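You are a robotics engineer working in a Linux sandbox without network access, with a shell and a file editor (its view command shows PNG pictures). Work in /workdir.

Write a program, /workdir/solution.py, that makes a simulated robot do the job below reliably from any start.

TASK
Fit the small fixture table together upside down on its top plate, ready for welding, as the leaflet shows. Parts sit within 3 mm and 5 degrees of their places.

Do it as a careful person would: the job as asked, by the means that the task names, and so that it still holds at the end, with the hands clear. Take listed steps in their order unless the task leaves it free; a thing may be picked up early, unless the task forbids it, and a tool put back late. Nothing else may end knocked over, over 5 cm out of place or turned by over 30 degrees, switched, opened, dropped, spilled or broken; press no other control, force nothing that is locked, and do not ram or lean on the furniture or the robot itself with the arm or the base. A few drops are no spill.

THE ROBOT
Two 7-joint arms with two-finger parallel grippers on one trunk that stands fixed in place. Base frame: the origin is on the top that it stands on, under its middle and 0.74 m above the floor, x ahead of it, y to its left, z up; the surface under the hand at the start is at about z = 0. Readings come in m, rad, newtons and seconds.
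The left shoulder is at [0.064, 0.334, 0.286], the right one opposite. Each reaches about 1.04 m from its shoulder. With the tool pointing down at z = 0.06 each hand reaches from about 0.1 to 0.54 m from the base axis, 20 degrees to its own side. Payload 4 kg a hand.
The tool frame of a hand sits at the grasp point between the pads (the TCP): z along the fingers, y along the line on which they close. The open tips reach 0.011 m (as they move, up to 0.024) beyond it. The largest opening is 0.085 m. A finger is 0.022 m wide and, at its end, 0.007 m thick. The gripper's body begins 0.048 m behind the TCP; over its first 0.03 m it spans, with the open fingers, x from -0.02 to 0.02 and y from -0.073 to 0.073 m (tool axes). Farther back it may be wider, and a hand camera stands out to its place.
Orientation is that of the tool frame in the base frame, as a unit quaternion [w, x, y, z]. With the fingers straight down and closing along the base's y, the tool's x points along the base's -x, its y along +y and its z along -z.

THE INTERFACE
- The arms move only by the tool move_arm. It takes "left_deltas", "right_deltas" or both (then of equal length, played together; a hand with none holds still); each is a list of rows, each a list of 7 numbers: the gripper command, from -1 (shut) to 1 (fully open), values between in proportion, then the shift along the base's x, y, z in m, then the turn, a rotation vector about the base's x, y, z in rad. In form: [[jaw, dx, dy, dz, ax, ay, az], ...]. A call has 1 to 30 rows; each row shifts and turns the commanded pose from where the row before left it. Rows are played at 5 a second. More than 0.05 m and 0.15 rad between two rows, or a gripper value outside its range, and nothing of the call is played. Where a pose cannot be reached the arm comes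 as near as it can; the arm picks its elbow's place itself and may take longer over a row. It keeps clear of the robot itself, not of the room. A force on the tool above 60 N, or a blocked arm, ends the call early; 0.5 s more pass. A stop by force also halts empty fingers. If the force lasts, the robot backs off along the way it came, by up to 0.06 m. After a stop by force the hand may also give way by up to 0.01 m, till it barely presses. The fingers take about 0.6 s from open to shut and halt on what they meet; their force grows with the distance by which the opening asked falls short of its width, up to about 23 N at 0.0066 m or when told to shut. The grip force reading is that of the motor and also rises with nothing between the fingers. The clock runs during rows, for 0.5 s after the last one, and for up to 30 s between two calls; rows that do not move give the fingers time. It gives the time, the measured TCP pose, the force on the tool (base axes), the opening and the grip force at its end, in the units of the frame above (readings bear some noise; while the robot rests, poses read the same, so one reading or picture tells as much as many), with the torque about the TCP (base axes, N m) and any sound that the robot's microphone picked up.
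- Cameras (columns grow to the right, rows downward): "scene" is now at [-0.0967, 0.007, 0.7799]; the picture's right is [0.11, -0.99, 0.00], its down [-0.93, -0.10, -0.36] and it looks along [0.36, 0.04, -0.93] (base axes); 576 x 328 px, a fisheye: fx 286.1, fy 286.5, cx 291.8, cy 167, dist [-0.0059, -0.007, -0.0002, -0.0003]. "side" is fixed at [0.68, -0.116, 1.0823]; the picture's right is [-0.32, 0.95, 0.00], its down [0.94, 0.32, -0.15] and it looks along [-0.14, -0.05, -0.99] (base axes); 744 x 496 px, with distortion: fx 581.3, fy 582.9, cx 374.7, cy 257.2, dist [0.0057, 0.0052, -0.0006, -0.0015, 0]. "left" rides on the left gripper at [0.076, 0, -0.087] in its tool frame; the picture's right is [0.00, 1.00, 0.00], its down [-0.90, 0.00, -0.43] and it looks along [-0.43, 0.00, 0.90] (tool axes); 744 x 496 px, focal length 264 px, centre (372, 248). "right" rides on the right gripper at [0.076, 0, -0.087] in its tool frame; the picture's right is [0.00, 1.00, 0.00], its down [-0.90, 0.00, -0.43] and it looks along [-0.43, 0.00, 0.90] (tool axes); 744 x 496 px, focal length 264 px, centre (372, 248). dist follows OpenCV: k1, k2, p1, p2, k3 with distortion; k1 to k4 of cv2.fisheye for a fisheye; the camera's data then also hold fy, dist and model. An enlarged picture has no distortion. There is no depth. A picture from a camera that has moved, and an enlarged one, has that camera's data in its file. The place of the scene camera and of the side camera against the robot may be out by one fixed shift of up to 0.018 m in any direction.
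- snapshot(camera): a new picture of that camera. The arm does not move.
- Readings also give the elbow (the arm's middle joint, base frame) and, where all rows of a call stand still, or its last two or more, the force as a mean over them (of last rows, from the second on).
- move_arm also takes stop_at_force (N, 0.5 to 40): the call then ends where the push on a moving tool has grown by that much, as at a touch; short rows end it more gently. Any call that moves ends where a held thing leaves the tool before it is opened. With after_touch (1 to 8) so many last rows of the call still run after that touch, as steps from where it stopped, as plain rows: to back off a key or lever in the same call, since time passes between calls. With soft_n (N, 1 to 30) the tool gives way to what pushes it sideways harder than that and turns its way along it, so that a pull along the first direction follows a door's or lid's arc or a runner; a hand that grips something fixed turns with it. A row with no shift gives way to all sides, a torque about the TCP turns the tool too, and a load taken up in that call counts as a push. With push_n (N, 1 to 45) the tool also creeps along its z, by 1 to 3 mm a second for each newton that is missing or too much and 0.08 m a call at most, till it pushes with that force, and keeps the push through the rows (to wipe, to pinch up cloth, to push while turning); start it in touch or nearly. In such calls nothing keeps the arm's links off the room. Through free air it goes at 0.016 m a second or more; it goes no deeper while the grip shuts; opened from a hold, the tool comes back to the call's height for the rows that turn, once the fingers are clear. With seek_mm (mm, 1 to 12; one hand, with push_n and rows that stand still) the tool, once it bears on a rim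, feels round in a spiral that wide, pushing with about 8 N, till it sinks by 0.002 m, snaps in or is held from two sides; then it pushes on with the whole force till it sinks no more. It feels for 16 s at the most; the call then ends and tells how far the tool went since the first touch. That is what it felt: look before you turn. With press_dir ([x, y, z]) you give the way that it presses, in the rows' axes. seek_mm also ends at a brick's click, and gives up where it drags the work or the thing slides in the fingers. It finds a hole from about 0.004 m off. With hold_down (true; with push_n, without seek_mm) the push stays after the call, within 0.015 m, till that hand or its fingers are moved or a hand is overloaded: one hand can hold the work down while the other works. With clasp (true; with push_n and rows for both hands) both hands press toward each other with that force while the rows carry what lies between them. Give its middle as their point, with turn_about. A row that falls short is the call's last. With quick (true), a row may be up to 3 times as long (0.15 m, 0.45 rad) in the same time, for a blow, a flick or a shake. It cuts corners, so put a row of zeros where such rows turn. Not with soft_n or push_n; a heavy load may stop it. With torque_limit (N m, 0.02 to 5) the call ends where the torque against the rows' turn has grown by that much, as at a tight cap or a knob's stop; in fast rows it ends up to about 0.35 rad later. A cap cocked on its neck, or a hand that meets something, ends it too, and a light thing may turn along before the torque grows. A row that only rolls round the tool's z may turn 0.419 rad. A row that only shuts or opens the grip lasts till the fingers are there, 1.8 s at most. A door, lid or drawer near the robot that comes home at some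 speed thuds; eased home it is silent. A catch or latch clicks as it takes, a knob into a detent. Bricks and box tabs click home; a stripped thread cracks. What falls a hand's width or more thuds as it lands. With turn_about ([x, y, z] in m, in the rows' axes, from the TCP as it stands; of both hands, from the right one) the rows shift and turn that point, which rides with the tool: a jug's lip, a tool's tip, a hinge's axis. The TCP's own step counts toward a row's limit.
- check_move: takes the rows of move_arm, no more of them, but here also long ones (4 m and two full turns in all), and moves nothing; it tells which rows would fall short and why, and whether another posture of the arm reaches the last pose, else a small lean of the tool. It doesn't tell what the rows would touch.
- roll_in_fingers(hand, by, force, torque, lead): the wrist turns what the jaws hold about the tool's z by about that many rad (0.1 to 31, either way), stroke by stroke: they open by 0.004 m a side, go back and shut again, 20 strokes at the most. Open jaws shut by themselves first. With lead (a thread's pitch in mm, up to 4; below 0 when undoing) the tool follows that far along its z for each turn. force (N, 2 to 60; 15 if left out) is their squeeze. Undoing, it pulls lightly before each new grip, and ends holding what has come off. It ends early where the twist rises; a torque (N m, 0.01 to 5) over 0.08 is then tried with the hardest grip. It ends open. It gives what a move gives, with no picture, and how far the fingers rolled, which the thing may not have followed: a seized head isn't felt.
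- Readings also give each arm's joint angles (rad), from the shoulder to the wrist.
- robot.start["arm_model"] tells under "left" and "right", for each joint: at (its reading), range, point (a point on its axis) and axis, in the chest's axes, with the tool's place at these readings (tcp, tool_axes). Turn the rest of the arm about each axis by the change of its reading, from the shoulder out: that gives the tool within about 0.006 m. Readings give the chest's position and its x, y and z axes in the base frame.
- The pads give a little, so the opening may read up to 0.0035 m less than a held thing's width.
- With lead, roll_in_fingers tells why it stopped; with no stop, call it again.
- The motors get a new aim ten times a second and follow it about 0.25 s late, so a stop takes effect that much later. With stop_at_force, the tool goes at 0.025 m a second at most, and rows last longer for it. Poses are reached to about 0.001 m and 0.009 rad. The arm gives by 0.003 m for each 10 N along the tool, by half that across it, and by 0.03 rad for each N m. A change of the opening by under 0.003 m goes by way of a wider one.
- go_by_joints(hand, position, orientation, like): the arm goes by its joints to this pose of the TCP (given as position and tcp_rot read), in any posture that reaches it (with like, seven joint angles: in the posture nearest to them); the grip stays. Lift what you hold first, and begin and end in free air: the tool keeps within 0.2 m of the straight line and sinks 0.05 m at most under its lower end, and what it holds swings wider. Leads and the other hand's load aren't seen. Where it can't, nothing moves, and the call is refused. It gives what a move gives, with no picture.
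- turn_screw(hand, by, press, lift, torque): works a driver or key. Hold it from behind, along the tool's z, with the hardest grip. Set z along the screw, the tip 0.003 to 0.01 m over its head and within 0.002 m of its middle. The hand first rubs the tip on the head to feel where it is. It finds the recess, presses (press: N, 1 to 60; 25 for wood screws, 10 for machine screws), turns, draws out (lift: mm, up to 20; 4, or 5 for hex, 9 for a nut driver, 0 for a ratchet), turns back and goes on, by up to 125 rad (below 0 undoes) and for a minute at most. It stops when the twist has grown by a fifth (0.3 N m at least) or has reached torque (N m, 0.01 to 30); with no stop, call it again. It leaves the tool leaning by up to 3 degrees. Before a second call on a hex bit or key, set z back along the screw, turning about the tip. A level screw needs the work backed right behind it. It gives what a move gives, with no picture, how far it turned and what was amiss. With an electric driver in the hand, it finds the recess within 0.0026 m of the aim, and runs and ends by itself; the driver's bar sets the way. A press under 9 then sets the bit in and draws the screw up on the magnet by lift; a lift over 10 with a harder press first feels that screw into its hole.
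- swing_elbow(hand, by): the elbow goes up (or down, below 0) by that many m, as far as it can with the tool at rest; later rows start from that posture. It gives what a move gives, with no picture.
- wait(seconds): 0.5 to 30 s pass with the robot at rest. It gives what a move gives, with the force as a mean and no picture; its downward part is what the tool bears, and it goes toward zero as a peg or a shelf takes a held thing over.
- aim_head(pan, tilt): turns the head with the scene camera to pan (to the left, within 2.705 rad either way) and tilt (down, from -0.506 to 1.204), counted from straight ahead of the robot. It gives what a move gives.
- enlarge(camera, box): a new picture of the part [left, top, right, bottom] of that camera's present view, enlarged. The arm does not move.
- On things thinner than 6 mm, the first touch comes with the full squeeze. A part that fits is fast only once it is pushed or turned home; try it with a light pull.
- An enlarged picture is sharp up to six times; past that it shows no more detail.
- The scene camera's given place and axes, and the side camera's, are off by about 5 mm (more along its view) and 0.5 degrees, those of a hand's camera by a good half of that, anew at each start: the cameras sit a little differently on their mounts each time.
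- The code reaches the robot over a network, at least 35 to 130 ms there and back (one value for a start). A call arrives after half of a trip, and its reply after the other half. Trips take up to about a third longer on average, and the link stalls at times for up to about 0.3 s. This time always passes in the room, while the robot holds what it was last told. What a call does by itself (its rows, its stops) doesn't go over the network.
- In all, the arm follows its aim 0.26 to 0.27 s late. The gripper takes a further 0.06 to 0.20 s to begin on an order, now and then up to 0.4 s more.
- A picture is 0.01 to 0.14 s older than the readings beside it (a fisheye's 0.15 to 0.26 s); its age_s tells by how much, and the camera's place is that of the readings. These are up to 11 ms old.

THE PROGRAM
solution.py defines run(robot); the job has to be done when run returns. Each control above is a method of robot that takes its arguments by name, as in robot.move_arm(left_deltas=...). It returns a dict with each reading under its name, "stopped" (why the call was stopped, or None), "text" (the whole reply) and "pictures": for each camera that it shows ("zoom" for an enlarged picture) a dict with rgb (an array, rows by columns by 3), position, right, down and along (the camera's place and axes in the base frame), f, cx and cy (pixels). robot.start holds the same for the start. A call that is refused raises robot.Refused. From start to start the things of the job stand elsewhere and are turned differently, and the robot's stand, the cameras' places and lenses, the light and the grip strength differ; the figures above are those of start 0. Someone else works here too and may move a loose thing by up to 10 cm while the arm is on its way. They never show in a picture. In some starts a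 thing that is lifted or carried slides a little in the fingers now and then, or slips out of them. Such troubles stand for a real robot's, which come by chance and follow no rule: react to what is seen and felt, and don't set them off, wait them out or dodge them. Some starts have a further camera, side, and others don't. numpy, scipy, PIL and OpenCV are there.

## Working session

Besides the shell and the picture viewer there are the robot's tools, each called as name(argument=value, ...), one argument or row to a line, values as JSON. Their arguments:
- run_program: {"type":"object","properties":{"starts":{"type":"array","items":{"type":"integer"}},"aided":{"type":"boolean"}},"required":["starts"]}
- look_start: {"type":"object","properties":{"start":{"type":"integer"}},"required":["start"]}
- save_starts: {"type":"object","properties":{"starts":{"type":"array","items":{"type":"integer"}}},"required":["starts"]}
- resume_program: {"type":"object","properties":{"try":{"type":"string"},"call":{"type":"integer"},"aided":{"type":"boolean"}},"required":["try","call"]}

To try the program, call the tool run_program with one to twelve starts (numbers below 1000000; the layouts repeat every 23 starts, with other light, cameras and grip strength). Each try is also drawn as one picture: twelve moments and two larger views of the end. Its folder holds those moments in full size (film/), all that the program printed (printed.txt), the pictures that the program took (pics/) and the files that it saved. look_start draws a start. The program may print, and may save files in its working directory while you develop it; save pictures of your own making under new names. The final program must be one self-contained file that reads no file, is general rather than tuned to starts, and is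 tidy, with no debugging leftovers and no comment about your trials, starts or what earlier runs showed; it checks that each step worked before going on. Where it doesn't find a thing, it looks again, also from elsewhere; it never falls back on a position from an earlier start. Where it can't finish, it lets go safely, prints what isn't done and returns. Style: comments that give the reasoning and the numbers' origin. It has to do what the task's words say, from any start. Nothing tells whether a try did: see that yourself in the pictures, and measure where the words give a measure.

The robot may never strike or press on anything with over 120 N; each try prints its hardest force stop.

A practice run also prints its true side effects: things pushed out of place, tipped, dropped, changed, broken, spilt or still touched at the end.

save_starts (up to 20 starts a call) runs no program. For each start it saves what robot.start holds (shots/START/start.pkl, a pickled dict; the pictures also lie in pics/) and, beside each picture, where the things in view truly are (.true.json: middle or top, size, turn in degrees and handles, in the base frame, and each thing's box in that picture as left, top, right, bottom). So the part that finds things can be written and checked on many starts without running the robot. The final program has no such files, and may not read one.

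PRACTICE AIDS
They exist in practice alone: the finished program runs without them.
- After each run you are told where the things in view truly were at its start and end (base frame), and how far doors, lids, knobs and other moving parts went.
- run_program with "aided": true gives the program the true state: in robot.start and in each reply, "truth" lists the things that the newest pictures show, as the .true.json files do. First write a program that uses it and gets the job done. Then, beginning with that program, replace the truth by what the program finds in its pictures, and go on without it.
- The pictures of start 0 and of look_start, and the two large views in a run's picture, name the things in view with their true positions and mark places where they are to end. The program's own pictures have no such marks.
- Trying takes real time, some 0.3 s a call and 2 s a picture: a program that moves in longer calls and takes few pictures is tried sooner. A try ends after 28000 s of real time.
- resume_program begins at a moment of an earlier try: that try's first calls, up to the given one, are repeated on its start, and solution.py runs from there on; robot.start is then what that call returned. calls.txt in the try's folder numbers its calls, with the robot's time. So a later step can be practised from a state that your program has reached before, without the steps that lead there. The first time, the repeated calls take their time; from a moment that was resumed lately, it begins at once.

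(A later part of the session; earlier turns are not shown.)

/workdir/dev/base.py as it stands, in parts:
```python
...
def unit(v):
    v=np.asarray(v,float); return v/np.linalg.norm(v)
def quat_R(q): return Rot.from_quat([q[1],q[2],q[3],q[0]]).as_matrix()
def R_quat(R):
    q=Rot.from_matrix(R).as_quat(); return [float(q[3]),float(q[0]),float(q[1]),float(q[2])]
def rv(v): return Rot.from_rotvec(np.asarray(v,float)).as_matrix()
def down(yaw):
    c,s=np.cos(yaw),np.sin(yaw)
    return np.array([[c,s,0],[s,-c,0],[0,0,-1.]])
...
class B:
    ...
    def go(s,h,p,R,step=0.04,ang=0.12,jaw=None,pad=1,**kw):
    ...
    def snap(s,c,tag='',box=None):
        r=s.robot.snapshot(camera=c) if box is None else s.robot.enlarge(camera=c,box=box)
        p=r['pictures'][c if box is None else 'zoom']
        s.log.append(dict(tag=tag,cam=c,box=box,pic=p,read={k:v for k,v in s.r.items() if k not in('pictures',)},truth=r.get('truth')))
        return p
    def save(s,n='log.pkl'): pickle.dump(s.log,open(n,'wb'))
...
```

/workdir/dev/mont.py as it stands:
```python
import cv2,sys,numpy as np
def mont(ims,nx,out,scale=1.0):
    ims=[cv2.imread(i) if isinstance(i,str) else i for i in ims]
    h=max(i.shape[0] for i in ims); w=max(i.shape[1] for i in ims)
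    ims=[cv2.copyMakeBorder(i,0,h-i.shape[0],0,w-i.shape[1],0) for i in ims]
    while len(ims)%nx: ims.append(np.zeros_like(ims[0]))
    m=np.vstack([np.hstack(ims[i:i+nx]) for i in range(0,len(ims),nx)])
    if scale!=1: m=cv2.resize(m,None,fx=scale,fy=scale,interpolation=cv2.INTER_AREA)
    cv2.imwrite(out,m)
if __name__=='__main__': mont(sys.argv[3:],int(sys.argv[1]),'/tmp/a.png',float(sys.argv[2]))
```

View /tmp/a.png

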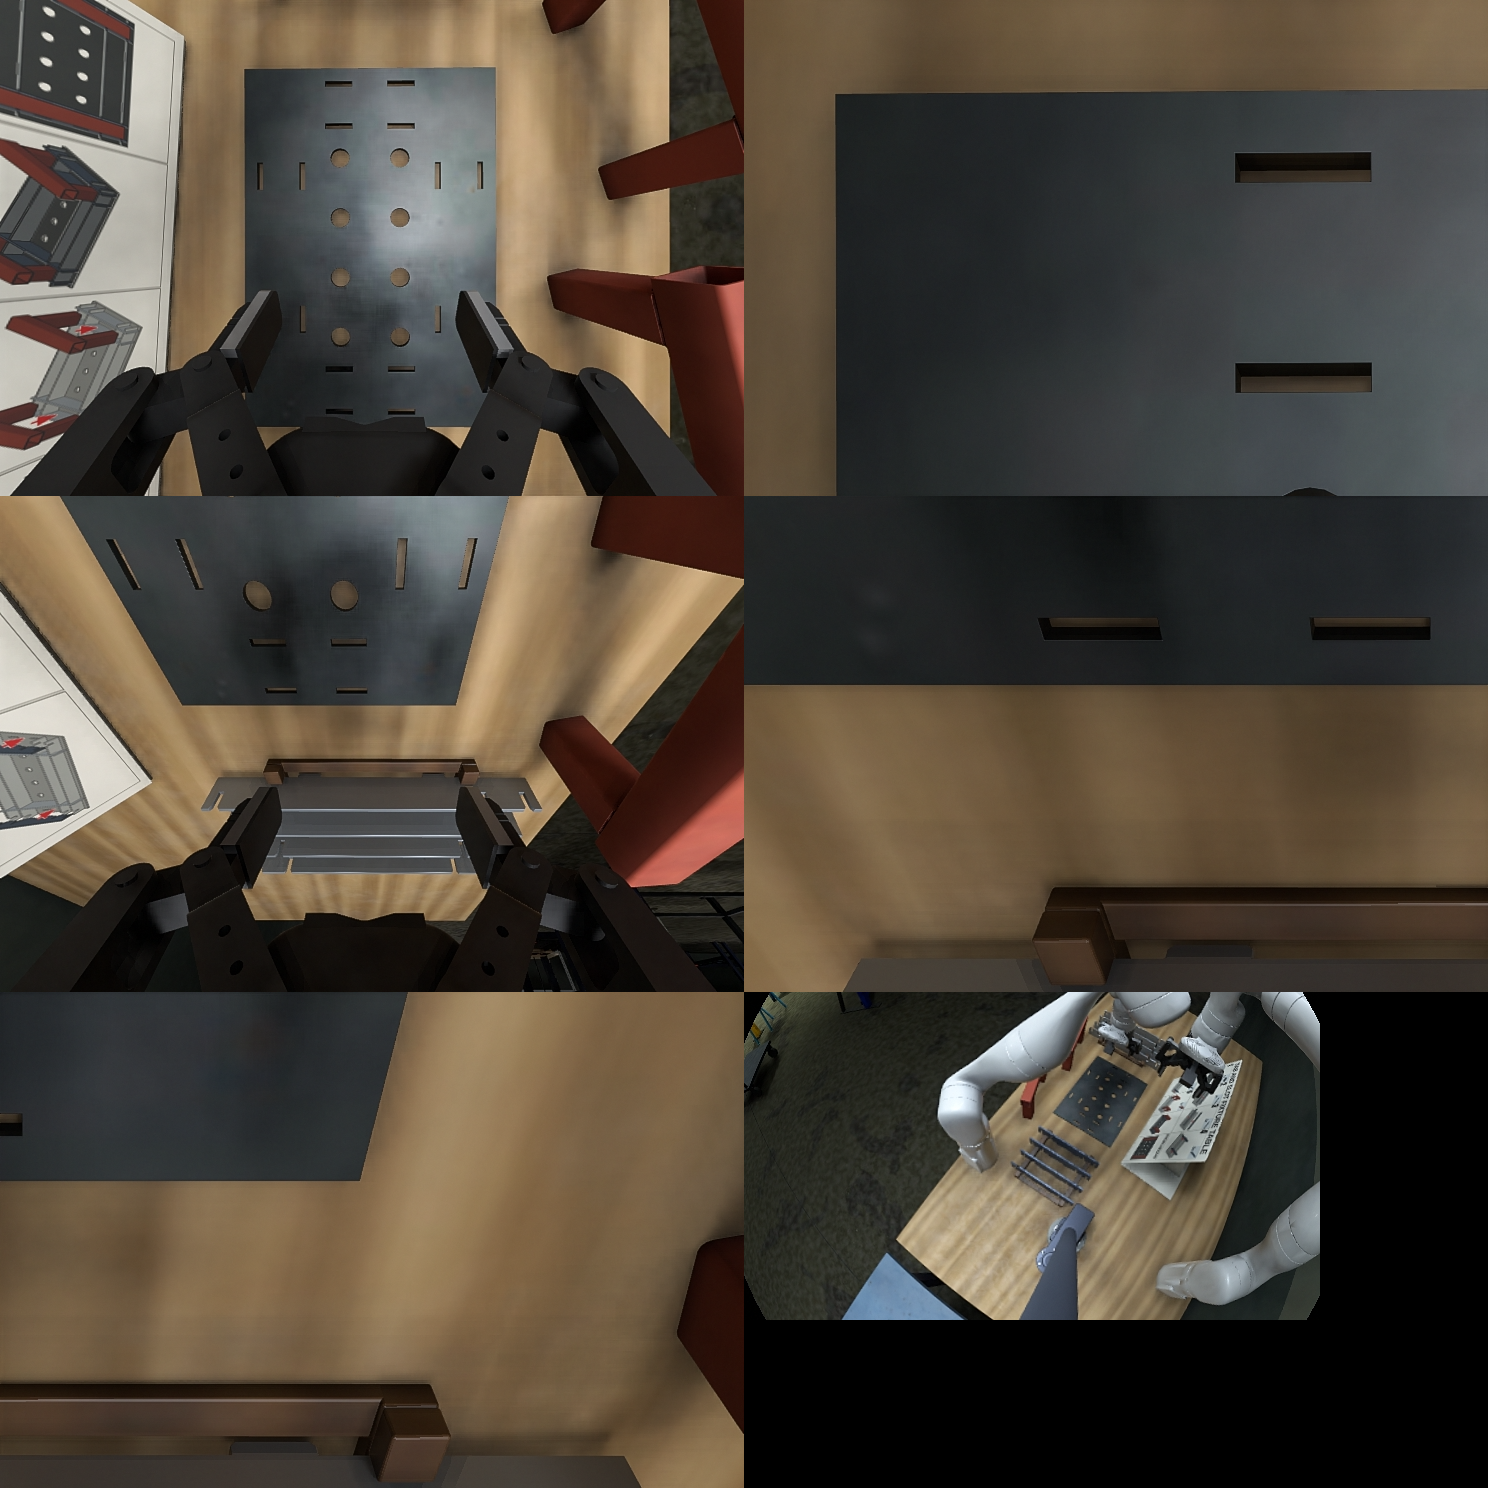

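```bash
cd /workdir; cat > dev/kin0.py <<'E'
class Kin:
    def __init__(s,start,h):
        m=start['arm_model'][h]; C=np.array(start['chest axes']).T; c=np.array(start['chest position'])
        s.at=np.array(m['at']); s.lo,s.hi=np.array(m['range']).T
        s.pt=np.array(m['point'])@C.T+c; s.ax=np.array([unit(a) for a in np.array(m['axis'])@C.T])
        s.tcp=C@np.array(m['tcp'])+c; s.R=Rot.from_matrix(C@np.array(m['tool_axes']).T).as_matrix()
    def fk(s,q):
        q=np.atleast_2d(q); n=len(q); R=np.tile(np.eye(3),(n,1,1)); t=np.zeros((n,3)); P=[];A=[]
        for i in range(7):
            P.append(R@s.pt[i]+t); A.append(R@s.ax[i])
            E=Rot.from_rotvec((q[:,i]-s.at[i])[:,None]*s.ax[i]).as_matrix()
            t=t+np.einsum('nij,nj->ni',R,s.pt[i]-E@s.pt[i]); R=R@E
        return R@s.tcp+t,R@s.R,np.stack(P,1),np.stack(A,1)
    def ik(s,p,R,q0,it=60,m=0.02):
        q=np.atleast_2d(q0).copy()
        for k in range(it):
            pp,RR,P,A=s.fk(q)
            e=np.hstack([p-pp,0.3*Rot.from_matrix(R@RR.transpose(0,2,1)).as_rotvec()])
            J=np.concatenate([np.cross(A,pp[:,None]-P),0.3*A],2).transpose(0,2,1)
            dq=np.einsum('nji,nj->ni',J,np.linalg.solve(J@J.transpose(0,2,1)+2e-4*np.eye(6),e[...,None])[...,0])
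            dq/=np.maximum(1,np.abs(dq).max(1,keepdims=True)/0.4)
            q=np.clip(q+dq,s.lo+m,s.hi-m)
        return q,np.linalg.norm(e,axis=1)
E
cat > /tmp/t.py <<'E'
exec(open('dev/base.py').read()); exec(open('dev/kin0.py').read())
np.set_printoptions(precision=4,suppress=True,linewidth=200)
st=pickle.load(open('shots/3/start.pkl','rb'))
L=pickle.load(open('runs/004_start3/log.pkl','rb'))
for h in ('left','right'):
    k=Kin(st,h)
    p,R,P,A=k.fk(np.zeros(7)); print(h,'zero',p,R[0]); print(P[0]); print(A[0])
k=Kin(st,'left')
for i in (0,7):
    r=L[i]['read']; p,R,P,A=k.fk(r['left_joint angles']); print(p-r['left_position'],Rot.from_matrix(R[0]@quat_R(r['left_tcp_rot']).T).as_rotvec(),P[0,3]-r['left_elbow'])
    pic=L[i]['pic']; Rt=quat_R(r['left_tcp_rot']); print('cam in tool',Rt.T@(pic['position']-r['left_position']),Rt.T@pic['right'],Rt.T@pic['along'],pic['f'])
for s in range(25):
    st=pickle.load(open(f'shots/{s}/start.pkl','rb'))
    o=[]
    for h in ('left','right'):
        pic=st['pictures'][h]; Rt=quat_R(st[h+'_tcp_rot']); o+=[Rt.T@(pic['position']-st[h+'_position']),pic['f']]
    print(s,*o,st['left_joint angles'],st['right_joint angles'])
E
python3 /tmp/t.py
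```

```text
left zero [[0.06   0.3285 1.3305]] [[-1.      0.     -0.0001]
 [-0.     -1.      0.    ]
 [-0.0001  0.      1.    ]]
[[0.06   0.3298 0.1575]
 [0.06   0.3351 0.2858]
 [0.0599 0.3415 0.4962]
 [0.0599 0.3352 0.7066]
 [0.06   0.3288 0.9151]
 [0.0599 0.3286 1.021 ]
 [0.0599 0.3285 1.1885]]
[[ 0.      0.     -1.    ]
 [-0.0001  1.      0.    ]
 [-0.      0.      1.    ]
 [-0.0001  1.     -0.    ]
 [-0.0001  0.0001  1.    ]
 [-0.0002  1.     -0.    ]
 [-0.0001  0.      1.    ]]
right zero [[ 0.0599 -0.3289  1.3304]] [[-1.      0.0001  0.    ]
 [-0.0001 -1.     -0.    ]
 [ 0.     -0.      1.    ]]
[[ 0.06   -0.3302  0.1575]
 [ 0.06   -0.3356  0.2858]
 [ 0.06   -0.342   0.4963]
 [ 0.06   -0.3356  0.7066]
 [ 0.0599 -0.3292  0.915 ]
 [ 0.0599 -0.329   1.0209]
 [ 0.0599 -0.3289  1.1884]]
[[ 0.      0.      1.    ]
 [ 0.      1.      0.    ]
 [ 0.0001  0.     -1.    ]
 [-0.      1.      0.    ]
 [-0.      0.0001 -1.    ]
 [-0.0001  1.      0.    ]
 [-0.      0.     -1.    ]]
[[-0.0003  0.0005 -0.0001]] [-0.0006  0.0008  0.0014] [-0.      0.0018  0.001 ]
cam in tool [ 0.0764  0.0004 -0.0861] [ 0.0005  1.     -0.    ] [-0.43    0.0002  0.9028] 264.3
[[ 0.0004 -0.0003  0.0007]] [ 0.001   0.0003 -0.0012] [ 0.     -0.0023  0.0021]
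cam in tool [ 0.0766 -0.0002 -0.0868] [-0.0018  1.     -0.0029] [-0.4287  0.0017  0.9034] 264.3
0 [ 0.0763 -0.0006 -0.0863] 264.3 [ 0.0773 -0.0009 -0.0868] 264.3 [0.735, 0.864, 0.058, 0.614, -0.044, 1.665, 2.44] [-0.307, 0.466, 0.428, 1.464, -0.197, 1.253, -2.384]
1 [ 0.0761  0.0004 -0.0866] 264.3 [ 0.0755  0.0009 -0.087 ] 264.3 [0.648, 0.552, 1.166, 1.468, -0.506, 1.45, -2.62] [0.553, 0.274, -0.222, 1.525, 0.061, 1.349, 2.361]
2 [ 0.0762 -0.0006 -0.0863] 264.3 [ 0.0771 -0.0013 -0.0867] 264.3 [0.627, 0.438, 1.143, 1.553, -0.401, 1.408, -2.595] [0.188, 0.63, -0.532, 1.206, 0.311, 1.382, 2.449]
3 [ 0.0766  0.0001 -0.0866] 264.3 [ 0.0774  0.0006 -0.0865] 264.3 [0.534, 0.525, 1.04, 1.543, -0.461, 1.339, -2.587] [0.7, 0.307, -0.077, 1.468, 0.024, 1.368, 2.363]
4 [ 0.076   0.0005 -0.0865] 264.3 [ 0.0752  0.0007 -0.0874] 264.3 [0.567, 0.538, 1.08, 1.532, -0.48, 1.361, -2.585] [0.208, 0.442, -0.506, 1.499, 0.22, 1.258, 2.4]
5 [ 0.0763 -0.0004 -0.087 ] 264.3 [ 0.077  -0.0006 -0.087 ] 264.3 [0.593, 0.625, 1.229, 1.555, -0.595, 1.384, -2.454] [0.609, 0.267, -0.157, 1.457, 0.042, 1.419, 2.375]
6 [ 0.0761 -0.0001 -0.0864] 264.3 [ 0.0758 -0.0013 -0.087 ] 264.3 [0.29, 0.407, 0.81, 1.428, -0.293, 1.433, -2.621] [0.77, 0.344, -0.023, 1.459, 0.009, 1.337, 2.347]
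7 [ 0.0761 -0.0003 -0.0865] 264.3 [ 0.0766 -0.0009 -0.0867] 264.3 [-0.284, 0.199, -0.709, 1.705, 0.134, 1.285, 2.69] [0.003, 0.389, -0.724, 1.435, 0.257, 1.414, 2.41]
8 [ 0.0768 -0.0003 -0.0866] 264.3 [ 0.0773 -0.0005 -0.0867] 264.3 [2.079, -0.747, 1.311, 1.716, 0.719, 1.637, 2.344] [0.588, 0.272, -0.173, 1.538, 0.047, 1.335, 2.375]
9 [ 0.0759 -0.     -0.0863] 264.3 [ 0.076  -0.0012 -0.0866] 264.3 [-0.923, 0.628, -1.454, 1.792, 0.648, 1.323, 2.454] [0.368, 0.469, -0.361, 1.415, 0.168, 1.286, 2.4]
10 [ 0.0762 -0.0003 -0.0865] 264.3 [ 0.0762 -0.0012 -0.0867] 264.3 [0.227, 0.346, 0.71, 1.398, -0.223, 1.478, -2.667] [0.305, 0.408, -0.396, 1.356, 0.157, 1.407, 2.443]
11 [ 0.0769  0.     -0.0867] 264.3 [ 0.0773  0.0008 -0.0867] 264.3 [0.6, 0.648, 1.229, 1.468, -0.609, 1.45, -2.506] [0.403, 0.487, -0.339, 1.403, 0.162, 1.279, 2.391]
12 [ 0.0756  0.0002 -0.0865] 264.3 [ 0.075  0.    -0.087] 264.3 [0.628, 0.515, 1.143, 1.426, -0.466, 1.492, -2.642] [0.574, 0.262, -0.197, 1.449, 0.051, 1.435, 2.37]
13 [ 0.076   0.0002 -0.0865] 264.3 [ 0.0748 -0.0002 -0.0871] 264.3 [0.442, 0.485, 0.995, 1.543, -0.414, 1.34, -2.546] [0.689, 0.312, -0.093, 1.494, 0.03, 1.337, 2.358]
14 [ 0.0762 -0.0002 -0.0865] 264.3 [ 0.0757 -0.0008 -0.0871] 264.3 [2.215, -0.51, 1.676, 1.623, 0.51, 1.473, 2.564] [0.154, 0.649, -0.572, 1.274, 0.347, 1.314, 2.421]
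15 [ 0.0768  0.     -0.0864] 264.3 [ 0.0775  0.0009 -0.0873] 264.3 [0.517, 0.44, 0.918, 1.459, -0.349, 1.414, -2.733] [0.66, 0.293, -0.113, 1.489, 0.033, 1.361, 2.367]
16 [ 0.0764 -0.0005 -0.0865] 264.3 [ 0.0769 -0.0012 -0.0868] 264.3 [0.255, 0.367, 0.648, 1.517, -0.223, 1.333, -2.726] [0.607, 0.297, -0.187, 1.475, 0.056, 1.375, 2.344]
17 [ 0.0758  0.0002 -0.0867] 264.3 [ 0.0754 -0.0009 -0.0869] 264.3 [1.007, 0.401, 1.445, 1.824, -0.415, 1.286, -2.592] [0.719, 0.325, -0.058, 1.518, 0.019, 1.297, 2.363]
18 [ 0.0765  0.     -0.0867] 264.3 [ 0.0776 -0.0002 -0.0871] 264.3 [0.11, 0.541, 0.841, 1.326, -0.398, 1.447, -2.435] [0.778, 0.347, -0.014, 1.443, 0.003, 1.351, 2.349]
19 [ 0.0769  0.0002 -0.0866] 264.3 [ 0.0777  0.0006 -0.0868] 264.3 [2.049, -0.754, 1.272, 1.712, 0.719, 1.667, 2.347] [0.798, 0.332, 0.014, 1.37, -0.003, 1.44, 2.36]
20 [ 0.0761  0.     -0.0864] 264.3 [ 0.0753 -0.0004 -0.0868] 264.3 [0.75, 0.367, 1.269, 1.742, -0.363, 1.304, -2.543] [0.45, 0.517, -0.304, 1.403, 0.157, 1.244, 2.375]
21 [ 0.0769 -0.0002 -0.0866] 264.3 [ 0.0777  0.0006 -0.0868] 264.3 [-0.895, 0.583, -1.552, 1.552, 0.583, 1.574, 2.492] [0.319, 0.478, -0.407, 1.489, 0.195, 1.213, 2.389]
22 [ 0.0766  0.0001 -0.0865] 264.3 [ 0.0774  0.0006 -0.087 ] 264.3 [0.236, 0.265, 0.639, 1.56, -0.157, 1.367, -2.724] [0.696, 0.346, -0.105, 1.525, 0.037, 1.272, 2.335]
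23 [ 0.076   0.0004 -0.0862] 264.3 [ 0.0747  0.0007 -0.0868] 264.3 [0.834, 0.665, 0.044, 1.021, -0.026, 1.457, 2.344] [-0.031, 0.394, 0.674, 1.443, -0.246, 1.389, -2.429]
24 [ 0.0765 -0.0005 -0.0868] 264.3 [ 0.0778 -0.0005 -0.087 ] 264.3 [0.438, 0.525, 1.145, 1.428, -0.476, 1.489, -2.449] [0.728, 0.321, -0.054, 1.459, 0.017, 1.363, 2.358]
```

```bash
cd /workdir; cat >> dev/kin0.py <<'E'
    def up(s,p,R,q3=0.0):
        w=np.asarray(p)-0.3095*R[:,2]-s.pt[0]; az=np.arctan2(w[1],w[0])
        q=np.array([[az*np.sign(s.ax[0][2]),0.5,q3,1.4,0,1.2,a] for a in (-2,0,2)],float)
        free=[0,1,3,4,5,6]
        for k in range(50):
            pp,RR,P,A=s.fk(q)
            e=np.hstack([p-pp,0.3*Rot.from_matrix(R@RR.transpose(0,2,1)).as_rotvec()])
            J=np.concatenate([np.cross(A,pp[:,None]-P),0.3*A],2).transpose(0,2,1)[:,:,free]
            dq=np.einsum('nji,nj->ni',J,np.linalg.solve(J@J.transpose(0,2,1)+2e-4*np.eye(6),e[...,None])[...,0])
            dq/=np.maximum(1,np.abs(dq).max(1,keepdims=True)/0.4)
            q[:,free]+=dq; q=np.clip(q,s.lo+0.02,s.hi-0.02)
        e=np.linalg.norm(e,axis=1); i=np.argmin(e)
        return q[i],e[i]
def jgo(b,h,p,R,q3=0.0):
    k=Kin(b.robot.start,h); q,e=k.up(np.asarray(p,float),R,q3)
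    b.r=b.robot.go_by_joints(hand=h,position=[float(x) for x in p],orientation=R_quat(R),like=[float(x) for x in q])
    print('jgo',h,np.round(q,2),round(e,4),'->',b.r[h+'_position'],b.r[h+'_joint angles'],b.r['time'],b.r['stopped'])
E
cat dev/base.py dev/kin0.py > solution.py; cat >> solution.py <<'E'
def run(robot):
    b=B(robot); h='left'
    jgo(b,'right',[0.36,-0.27,0.40],down(0.))
    jgo(b,h,[0.42,0.135,0.2],down(0.))
    for yaw,off,z,lean in ((0,[-0.03,0],0.10,0.3),(0,[0,0.02],0.06,0.0),(-1.2,[0,0],0.10,0.4),(-2.0,[0.0,0.0],0.12,0.2),(-1.0,[0.04,0.0],0.2,0.0),(0,[0,0],0.2,0.4),(1.2,[0,-0.02],0.15,0.2),(0.5,[0,0],0.08,0.2)):
        R=down(yaw)@rv([0,lean,0]); p=np.array([0.45+off[0],0.135+off[1],z])
        b.go(h,p,R,pad=2)
        r=robot.wait(seconds=0.5); print('   wait',r[h+'_position'],r[h+'_tcp_rot'],r[h+'_contact_force'],r[h+'_moment']); b.r=r
        b.snap(h,'cal')
    r=robot.snapshot(camera=h); print({k:v for k,v in r.items() if k not in('pictures','truth')})
    # small corrections
    for d in ([0.0003,0,0],[0,0.0003,0],[-0.0006,0,0],[0,-0.0006,0],[0,0,0.0005],[0.001,0,0]):
        p0=np.array(b.r[h+'_position']); b.r=robot.move_arm(left_deltas=[[1,*d,0,0,0]]); print(d,np.round((b.r[h+'_position']-p0)*1e3,1),b.r[h+'_joint angles'])
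        b.snap(h,'small')
    R=down(-np.pi/2)
    b.go(h,[0.55,0.175,0.2],R)
    b.go(h,[0.6825,0.175,0.16],R,jaw=-0.4); b.snap(h,'above')
    b.go(h,[0.6825,0.175,0.09],R,pad=2); b.snap(h,'above')
    b.go(h,[0.6825,0.175,0.048],R,step=0.015,pad=2); b.go(h,[0.6825,0.175,0.048],R); b.snap(h,'at')
    b.r=robot.move_arm(left_deltas=[[-1,0,0,0,0,0,0]]*2); b.jaw[h]=-1; print(b.r['text'])
    b.snap(h,'grip')
    b.go(h,[0.6825,0.175,0.09],R,step=0.01)
    b.go(h,[0.6825,0.175,0.2],R)
    b.go(h,[0.45,0.135,0.2],R)
    b.snap(h,'held'); b.snap(h,'held',[310,0,434,83]);b.snap(h,'held',[290,200,454,330])
    b.go(h,[0.45,0.135,0.2],down(0))
    b.go(h,[0.45,0.135-0.0565,0.06],down(0))
    b.snap(h,'held'); b.snap(h,'held',[310,0,434,83])
    b.go(h,[0.45,0.135,0.2],down(0))
    jgo(b,'right',[0.45,-0.15,0.42],down(np.pi/2-0.001)@rv([0,-0.8,0]))
    b.snap('right','side')
    b.snap('side','side')
    b.save()
E
```

```text
(no output)
```

run_program(
  starts=[3],
  aided=true,
)

```text
start 3: the program ran to its end; ended at 78 s after 63 calls; force stops 0; side effects: slot long3 is still touched; picture: runs/005_start3/film.png
truly, at the start (base frame, m): long rib middle [0.817, 0.175, 0.024], turned -90.0 degrees; short rib middle [0.217, 0.135, 0.024], turned -90.0 degrees; long rib middle [0.772, 0.175, 0.024], turned -90.0 degrees; short rib middle [0.172, 0.135, 0.024], turned -90.0 degrees; long rib middle [0.727, 0.175, 0.024], turned -90.0 degrees; short rib middle [0.127, 0.135, 0.024], turned -90.0 degrees; long rib middle [0.682, 0.175, 0.024], turned -90.0 degrees; short rib middle [0.082, 0.135, 0.024], turned -90.0 degrees; red leg frame middle [0.558, 0.319, 0.058], turned 13.0 degrees; red leg frame middle [0.321, 0.323, 0.058], turned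 18.0 degrees; leaflet middle [0.477, -0.129, 0.133], turned 177.0 degrees; slotted top plate middle [0.45, 0.135, 0.003], turned -180.0 degrees
truly, at the end (base frame, m): long rib middle [0.817, 0.175, 0.024], turned -90.0 degrees; short rib middle [0.217, 0.135, 0.024], turned -90.0 degrees; long rib middle [0.772, 0.175, 0.024], turned -90.0 degrees; short rib middle [0.172, 0.135, 0.024], turned -90.0 degrees; long rib middle [0.727, 0.175, 0.024], turned -90.0 degrees; short rib middle [0.127, 0.135, 0.024], turned -90.0 degrees; long rib middle [0.45, 0.135, 0.176], turned 0.0 degrees; short rib middle [0.082, 0.135, 0.024], turned -90.0 degrees; red leg frame middle [0.558, 0.319, 0.058], turned 13.0 degrees; red leg frame middle [0.321, 0.323, 0.058], turned 18.0 degrees; slotted top plate middle [0.45, 0.135, 0.003], turned -180.0 degrees; leaflet middle [0.477, -0.129, 0.133], turned 177.0 degrees
 [0.4 0.9 0.1] deg [-0.08  0.08 -0.16] F [0.2, 0.3, -0.1] [-0.04, 0.0, 0.02] q [-0.04, 1.159, -0.759, 0.988, 0.73, 1.23, 0.958] open 0.0252 0.0
left at [0.682  0.175  0.0483] err mm [-0.5  0.   0.3] deg [ 0.32 -0.32  0.32] F [-0.6, 0.9, -0.7] [-0.01, 0.01, 0.0] q [-0.035, 1.152, -0.752, 0.998, 0.735, 1.222, 0.941] open 0.0252 0.0
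time: 60.6
left_position: [0.6821, 0.1751, 0.0483]
left_tcp_rot: [-0.004, 0.708, -0.706, 0.0]
left_contact_force: [0.1, -0.2, 0.4]
left_mean force: [0.17, 0.01, 0.28]
left_moment: [-0.05, -0.01, -0.1]
left_opening: 0.0042
left_grasp_force: 19.3
left_joint angles: [-0.035, 1.154, -0.754, 0.998, 0.735, 1.223, 0.942]
left_elbow: [0.4416, 0.3523, 0.4608]
right_position: [0.3601, -0.2701, 0.3994]
right_tcp_rot: [-0.001, 1.0, 0.002, -0.001]
right_contact_force: [-0.3, -0.5, 0.5]
right_mean force: [0.09, 0.12, -0.22]
right_moment: [0.01, 0.01, -0.01]
right_opening: 0.0852
right_grasp_force: 0.1
right_joint angles: [0.365, -0.023, 0.169, 1.587, 0.002, 1.58, -0.192]
right_elbow: [0.0544, -0.3375, 0.7095]
left joints allow a turn about the tool's z of: [2.269, -4.712]
chest position: [0.0, -0.0002, 0.2858]
chest axes: [[1.0, 0.0, 0.0], [0.0, 1.0, 0.0], [0.0, 0.0, 1.0]]
head pan, tilt: [0.833, 1.164]
left at [0.6824 0.1746 0.0897] err mm [-0.1 -0.4 -0.3] deg [-0.08  0.08  0.4 ] F [0.4, 0.3, -3.5] [0.02, -0.03, 0.01] q [-0.033, 1.107, -0.768, 0.953, 0.696, 1.304, 0.97] open 0.0042 19.5
left at [0.6832 0.1751 0.1985] err mm [ 0.7  0.1 -1.5] deg [-0.08  0.08 -0.16] F [0.8, -0.3, -3.4] [0.0, -0.01, -0.01] q [-0.002, 1.014, -0.812, 0.768, 0.661, 1.546, 1.047] open 0.0042 18.8
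left at [0.4487 0.1353 0.2029] err mm [-1.3  0.3  2.9] deg [-0.08  0.08 -0.16] F [-0.1, 0.3, -3.0] [0.0, 0.0, 0.0] q [-0.155, 0.592, -0.962, 1.681, 0.522, 1.15, 0.625] open 0.0042 19.1
left at [0.4511 0.1349 0.1991] err mm [ 1.1 -0.1 -0.9] deg [ 0.    0.23 -0.11] F [-1.0, 0.2, -4.2] [0.01, -0.06, -0.01] q [0.087, 0.475, -0.541, 1.686, 0.271, 1.061, -0.712] open 0.0042 19.2
left at [0.4495 0.0774 0.0596] err mm [-0.5 -1.1 -0.4] deg [ 0.11 -0.23  0.  ] F [-0.4, 0.6, -3.1] [0.0, 0.0, -0.04] q [0.3, 0.733, -0.422, 1.765, 0.428, 0.737, -0.949] open 0.0042 19.3
left at [0.4498 0.1348 0.2007] err mm [-0.2 -0.2  0.7] deg [0.   0.11 0.23] F [-0.1, 0.3, -3.7] [0.01, -0.03, -0.04] q [0.096, 0.466, -0.527, 1.689, 0.262, 1.058, -0.71] open 0.0042 19.1
jgo right [0.8  0.63 0.   0.91 0.63 2.02 0.97] 0.0509 -> [0.45, -0.1495, 0.42] [0.99, 0.639, 0.438, 0.927, 0.445, 2.058, 1.122] 77.7 None
```

```bash
cd /workdir; cut -c1-260 runs/005_start3/printed.txt | head -31;  python3 -c "
import pickle,sys
sys.path.insert(0,'dev')
from mont import mont
L=pickle.load(open('runs/005_start3/log.pkl','rb'))
print([(i,l['tag']) for i,l in enumerate(L)])
mont([L[i]['pic']['rgb'][:,:,::-1] for i in (14,17,19,20,21,22,23,24)],2,'/tmp/a.png',0.85)"
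```

```text
jgo right [ 0.19 -0.02  0.    1.58  0.    1.58 -0.19] 0.0 -> [0.36, -0.2702, 0.3994] [0.365, -0.024, 0.171, 1.587, 0.002, 1.58, -0.194] 8.2 None
jgo left [ 0.49  0.35  0.    1.79 -0.    1.   -0.49] 0.0 -> [0.42, 0.1348, 0.1998] [0.494, 0.353, 0.002, 1.794, -0.002, 0.993, -0.489] 15.0 None
left at [0.4193 0.1356 0.101 ] err mm [-0.7  0.6  1. ] deg [ 0.1  -0.06  0.13] F [0.3, 0.9, 0.3] [0.0, 0.01, 0.03] q [0.796, 0.428, 0.218, 2.197, 0.293, 0.29, -0.88] open 0.0851 0.1
   wait [0.4194, 0.1356, 0.101] [-0.001, 0.989, 0.001, 0.15] [0.1, 0.5, -0.1] [0.02, -0.01, -0.02]
left at [0.4501 0.1546 0.0594] err mm [ 0.1 -0.4 -0.6] deg [-0.34 -0.23 -0.11] F [0.1, 0.9, 0.8] [0.01, -0.02, -0.02] q [0.347, 0.632, -0.099, 1.904, 0.098, 0.607, -0.508] open 0.0851 0.0
   wait [0.4502, 0.1545, 0.0596] [0.003, 1.0, -0.001, 0.002] [0.1, -0.3, 0.6] [0.0, 0.0, 0.02]
left at [0.4513 0.135  0.1004] err mm [1.3 0.  0.4] deg [0.33 0.1  0.28] F [0.7, 0.4, -0.5] [0.0, 0.0, -0.02] q [-0.307, 0.634, -0.763, 2.101, 0.384, 0.312, 0.55] open 0.0851 0.1
   wait [0.4512, 0.135, 0.1003] [0.11, 0.811, -0.552, 0.162] [-0.3, 0.1, -0.3] [-0.02, -0.02, -0.03]
left at [0.4492 0.1352 0.119 ] err mm [-0.8  0.2 -1. ] deg [-0.3  -0.21 -0.17] F [0.6, 1.7, -0.4] [0.0, -0.03, 0.0] q [-0.298, 0.787, -1.0, 1.805, 0.571, 0.897, 1.103] open 0.0851 0.1
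   wait [0.4493, 0.1353, 0.1192] [-0.084, -0.536, 0.838, -0.057] [0.5, 0.1, 0.0] [-0.02, 0.0, 0.01]
left at [0.4897 0.135  0.2006] err mm [-0.3  0.   0.6] deg [0.05 0.1  0.17] F [0.0, 0.2, 0.4] [-0.02, 0.02, 0.02] q [0.003, 0.579, -0.67, 1.56, 0.382, 1.14, 0.239] open 0.0851 0.0
   wait [0.4897, 0.135, 0.2005] [0.0, 0.878, -0.478, -0.001] [-0.3, -0.1, -0.6] [-0.02, -0.02, 0.0]
left at [0.4498 0.1347 0.1997] err mm [-0.2 -0.3 -0.3] deg [-0.31 -0.04 -0.18] F [-0.3, 0.5, -0.7] [-0.01, 0.01, -0.01] q [0.44, 0.244, -0.216, 2.063, 0.539, 0.572, -1.056] open 0.0851 0.0
   wait [0.45, 0.1348, 0.1996] [0.003, 0.98, -0.001, 0.199] [-0.3, 0.0, -0.7] [-0.02, 0.01, 0.03]
left at [0.4495 0.1153 0.1501] err mm [-0.5  0.3  0.1] deg [0.22 0.2  0.06] F [-0.3, 0.3, 0.1] [0.0, -0.01, -0.01] q [0.644, 0.529, 0.012, 1.716, 0.23, 0.967, -1.97] open 0.0851 0.0
   wait [0.4495, 0.1153, 0.1502] [-0.058, 0.821, 0.561, 0.083] [0.1, 0.3, -0.4] [0.01, -0.01, 0.02]
left at [0.4502 0.1342 0.0796] err mm [ 0.2 -0.8 -0.4] deg [-0.02  0.2   0.1 ] F [0.3, -0.1, -0.7] [-0.01, -0.03, 0.0] q [0.492, 0.574, -0.131, 1.962, 0.471, 0.572, -1.494] open 0.0851 0.1
   wait [0.4503, 0.1341, 0.0796] [-0.026, 0.964, 0.247, 0.095] [0.7, 0.1, 0.6] [0.0, 0.0, 0.01]
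{'stopped': None, 'text': 'taken', 'taken': ''}
[0.0003, 0, 0] [0.7 0.9 0. ] [0.489, 0.574, -0.131, 1.96, 0.469, 0.572, -1.492]
[0, 0.0003, 0] [-0.1  0.  -0.1] [0.49, 0.574, -0.131, 1.96, 0.469, 0.572, -1.492]
[-0.0006, 0, 0] [0.  0.  0.1] [0.49, 0.574, -0.131, 1.96, 0.469, 0.572, -1.492]
[0, -0.0006, 0] [-0.8 -1.  -0.4] [0.492, 0.574, -0.131, 1.96, 0.469, 0.572, -1.494]
[0, 0, 0.0005] [0.1 0.  0. ] [0.492, 0.574, -0.131, 1.96, 0.469, 0.572, -1.494]
[0.001, 0, 0] [1.5 0.4 1.3] [0.489, 0.572, -0.133, 1.957, 0.468, 0.578, -1.489]
left at [0.5505 0.1766 0.1989] err mm [ 0.5  1.6 -1.1] deg [ 0.08 -0.08 -0.16] F [0.9, -0.1, -0.4] [-0.01, 0.01, -0.01] q [-0.176, 0.742, -0.888, 1.407, 0.585, 1.267, 0.817] open 0.0851 0.0
left at [0.6828 0.1746 0.1597] err mm [ 0.3 -0.4 -0.3] deg [-0.08  0.08  0.16] F [-0.1, 0.1, -0.4] [-0.03, 0.02, 0.0] q [-0.019, 1.042, -0.803, 0.852, 0.674, 1.454, 1.011] open 0.0252 0.0
left at [0.6819 0.1744 0.0902] err mm [-0.6 -0.6  0.2] deg [-0.08  0.08 -0.16] F [0.1, -0.5, -0.6] [0.03, -0.03, 0.01] q [-0.033, 1.105, -0.766, 0.953, 0.696, 1.304, 0.981] open 0.0252 0.1
left at [0.6829 0.1759 0.0481] err mm [0.4 0.9 0.1] deg [-0.08  0.08 -0.16] F [0.2, 0.3, -0.1] [-0.04, 0.0, 0.02] q [-0.04, 1.159, -0.759, 0.988, 0.73, 1.23, 0.958] open 0.0252 0.0
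left at [0.682  0.175  0.0483] err mm [-0.5  0.   0.3] deg [ 0.32 -0.32  0.32] F [-0.6, 0.9, -0.7] [-0.01, 0.01, 0.0] q [-0.035, 1.152, -0.752, 0.998, 0.735, 1.222, 0.941] open 0.0252 0.0
time: 60.6
[(0, 'cal'), (1, 'cal'), (2, 'cal'), (3, 'cal'), (4, 'cal'), (5, 'cal'), (6, 'cal'), (7, 'cal'), (8, 'small'), (9, 'small'), (10, 'small'), (11, 'small'), (12, 'small'), (13, 'small'), (14, 'above'), (15, 'above'), (16, 'at'), (17, 'grip'), (18, 'held'), (19, 'held'), (20, 'held'), (21, 'held'), (22, 'held'), (23, 'side'), (24, 'side')]
```

View /tmp/a.png

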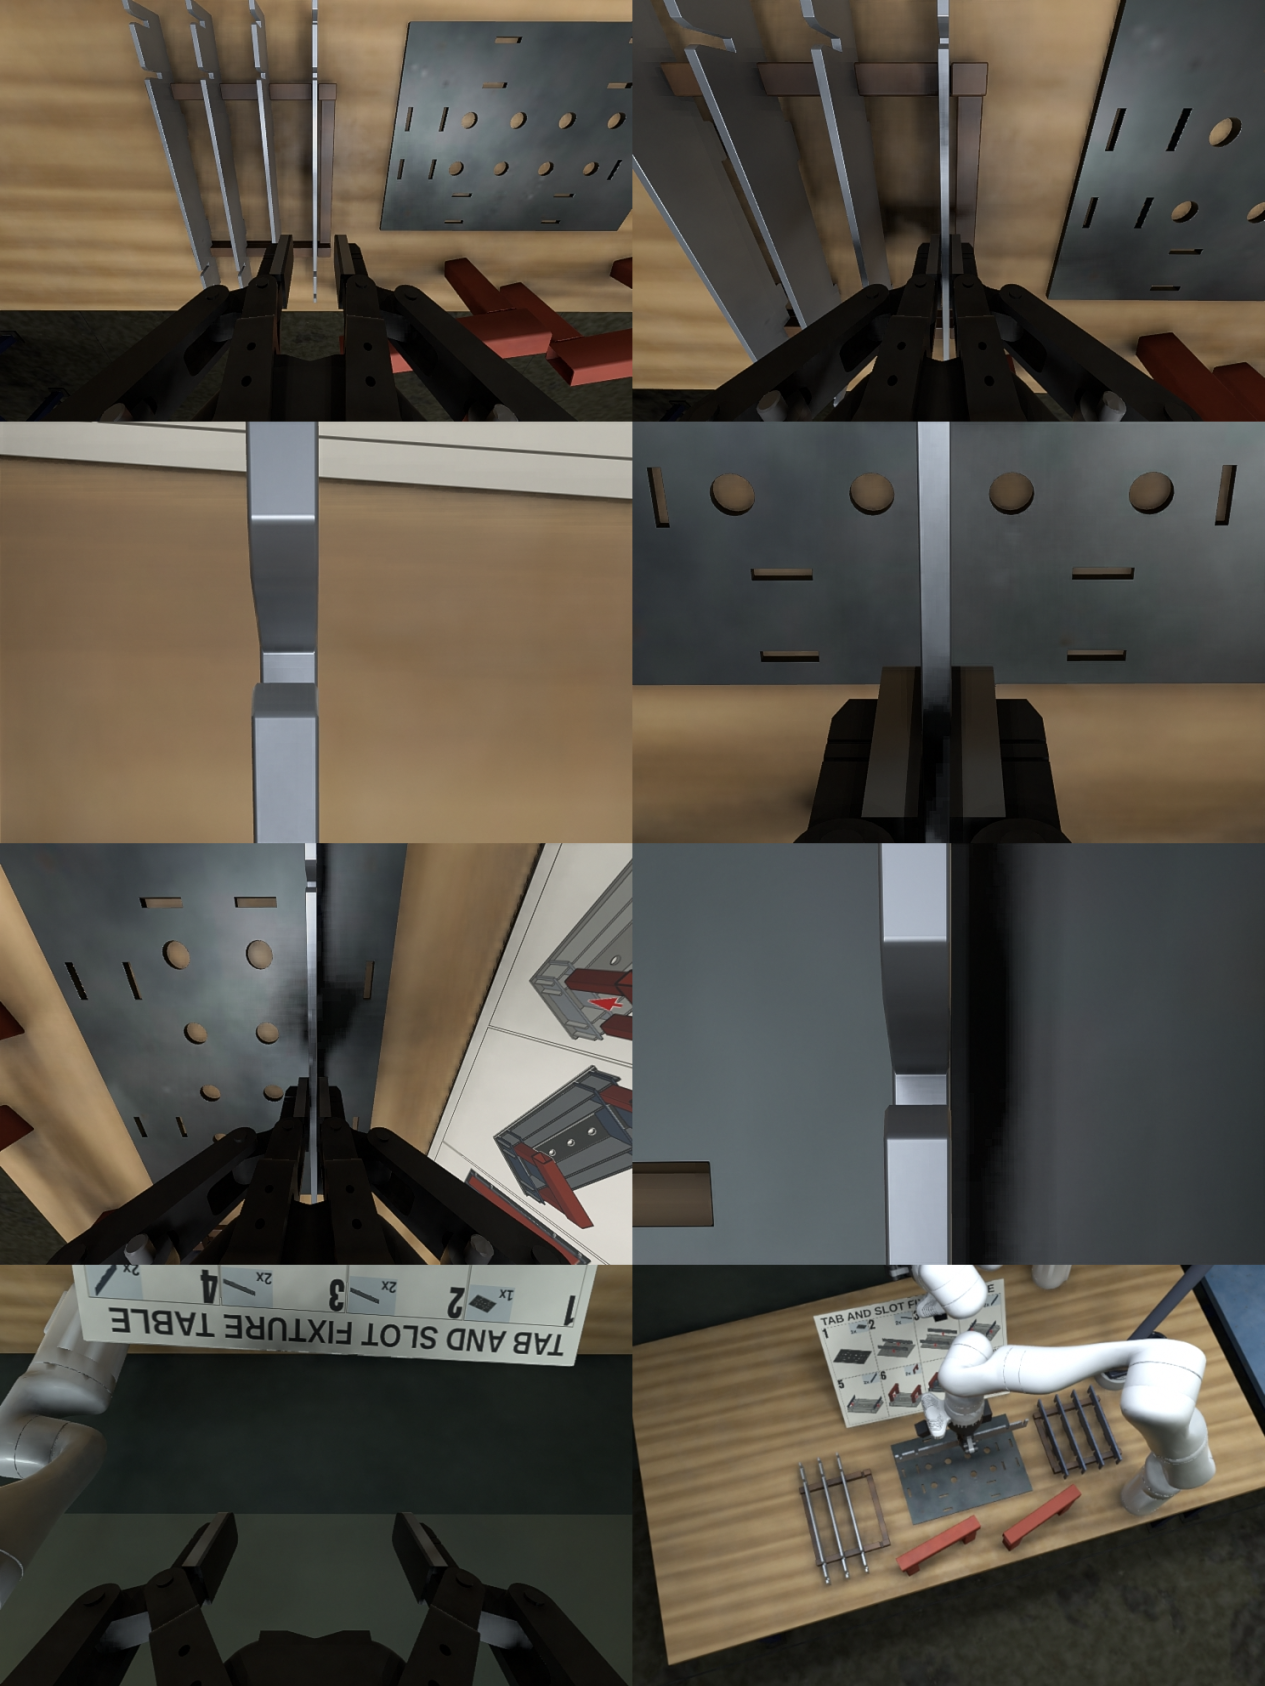

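```bash
cd /workdir; cat > /tmp/t.py <<'E'
import pickle,sys,numpy as np,cv2
sys.path.insert(0,'dev')
from mont import mont
ims=[]
for s,c in ((8,'left'),(7,'left'),(4,'left'),(12,'right'),(13,'left'),(21,'left')):
    st=pickle.load(open(f'shots/{s}/start.pkl','rb')); im=st['pictures'][c]['rgb']
    f=im.astype(np.float32); ch=(f[...,0]-f[...,2])/(f[...,0]+f[...,2]+12)
    ims+=[im[:,:,::-1],cv2.applyColorMap(np.clip(ch*255/0.8+64,0,255).astype(np.uint8),cv2.COLORMAP_TURBO)]
mont(ims,4,'/tmp/a.png',0.6)
E
python3 /tmp/t.py
```

```text
(no output)
```

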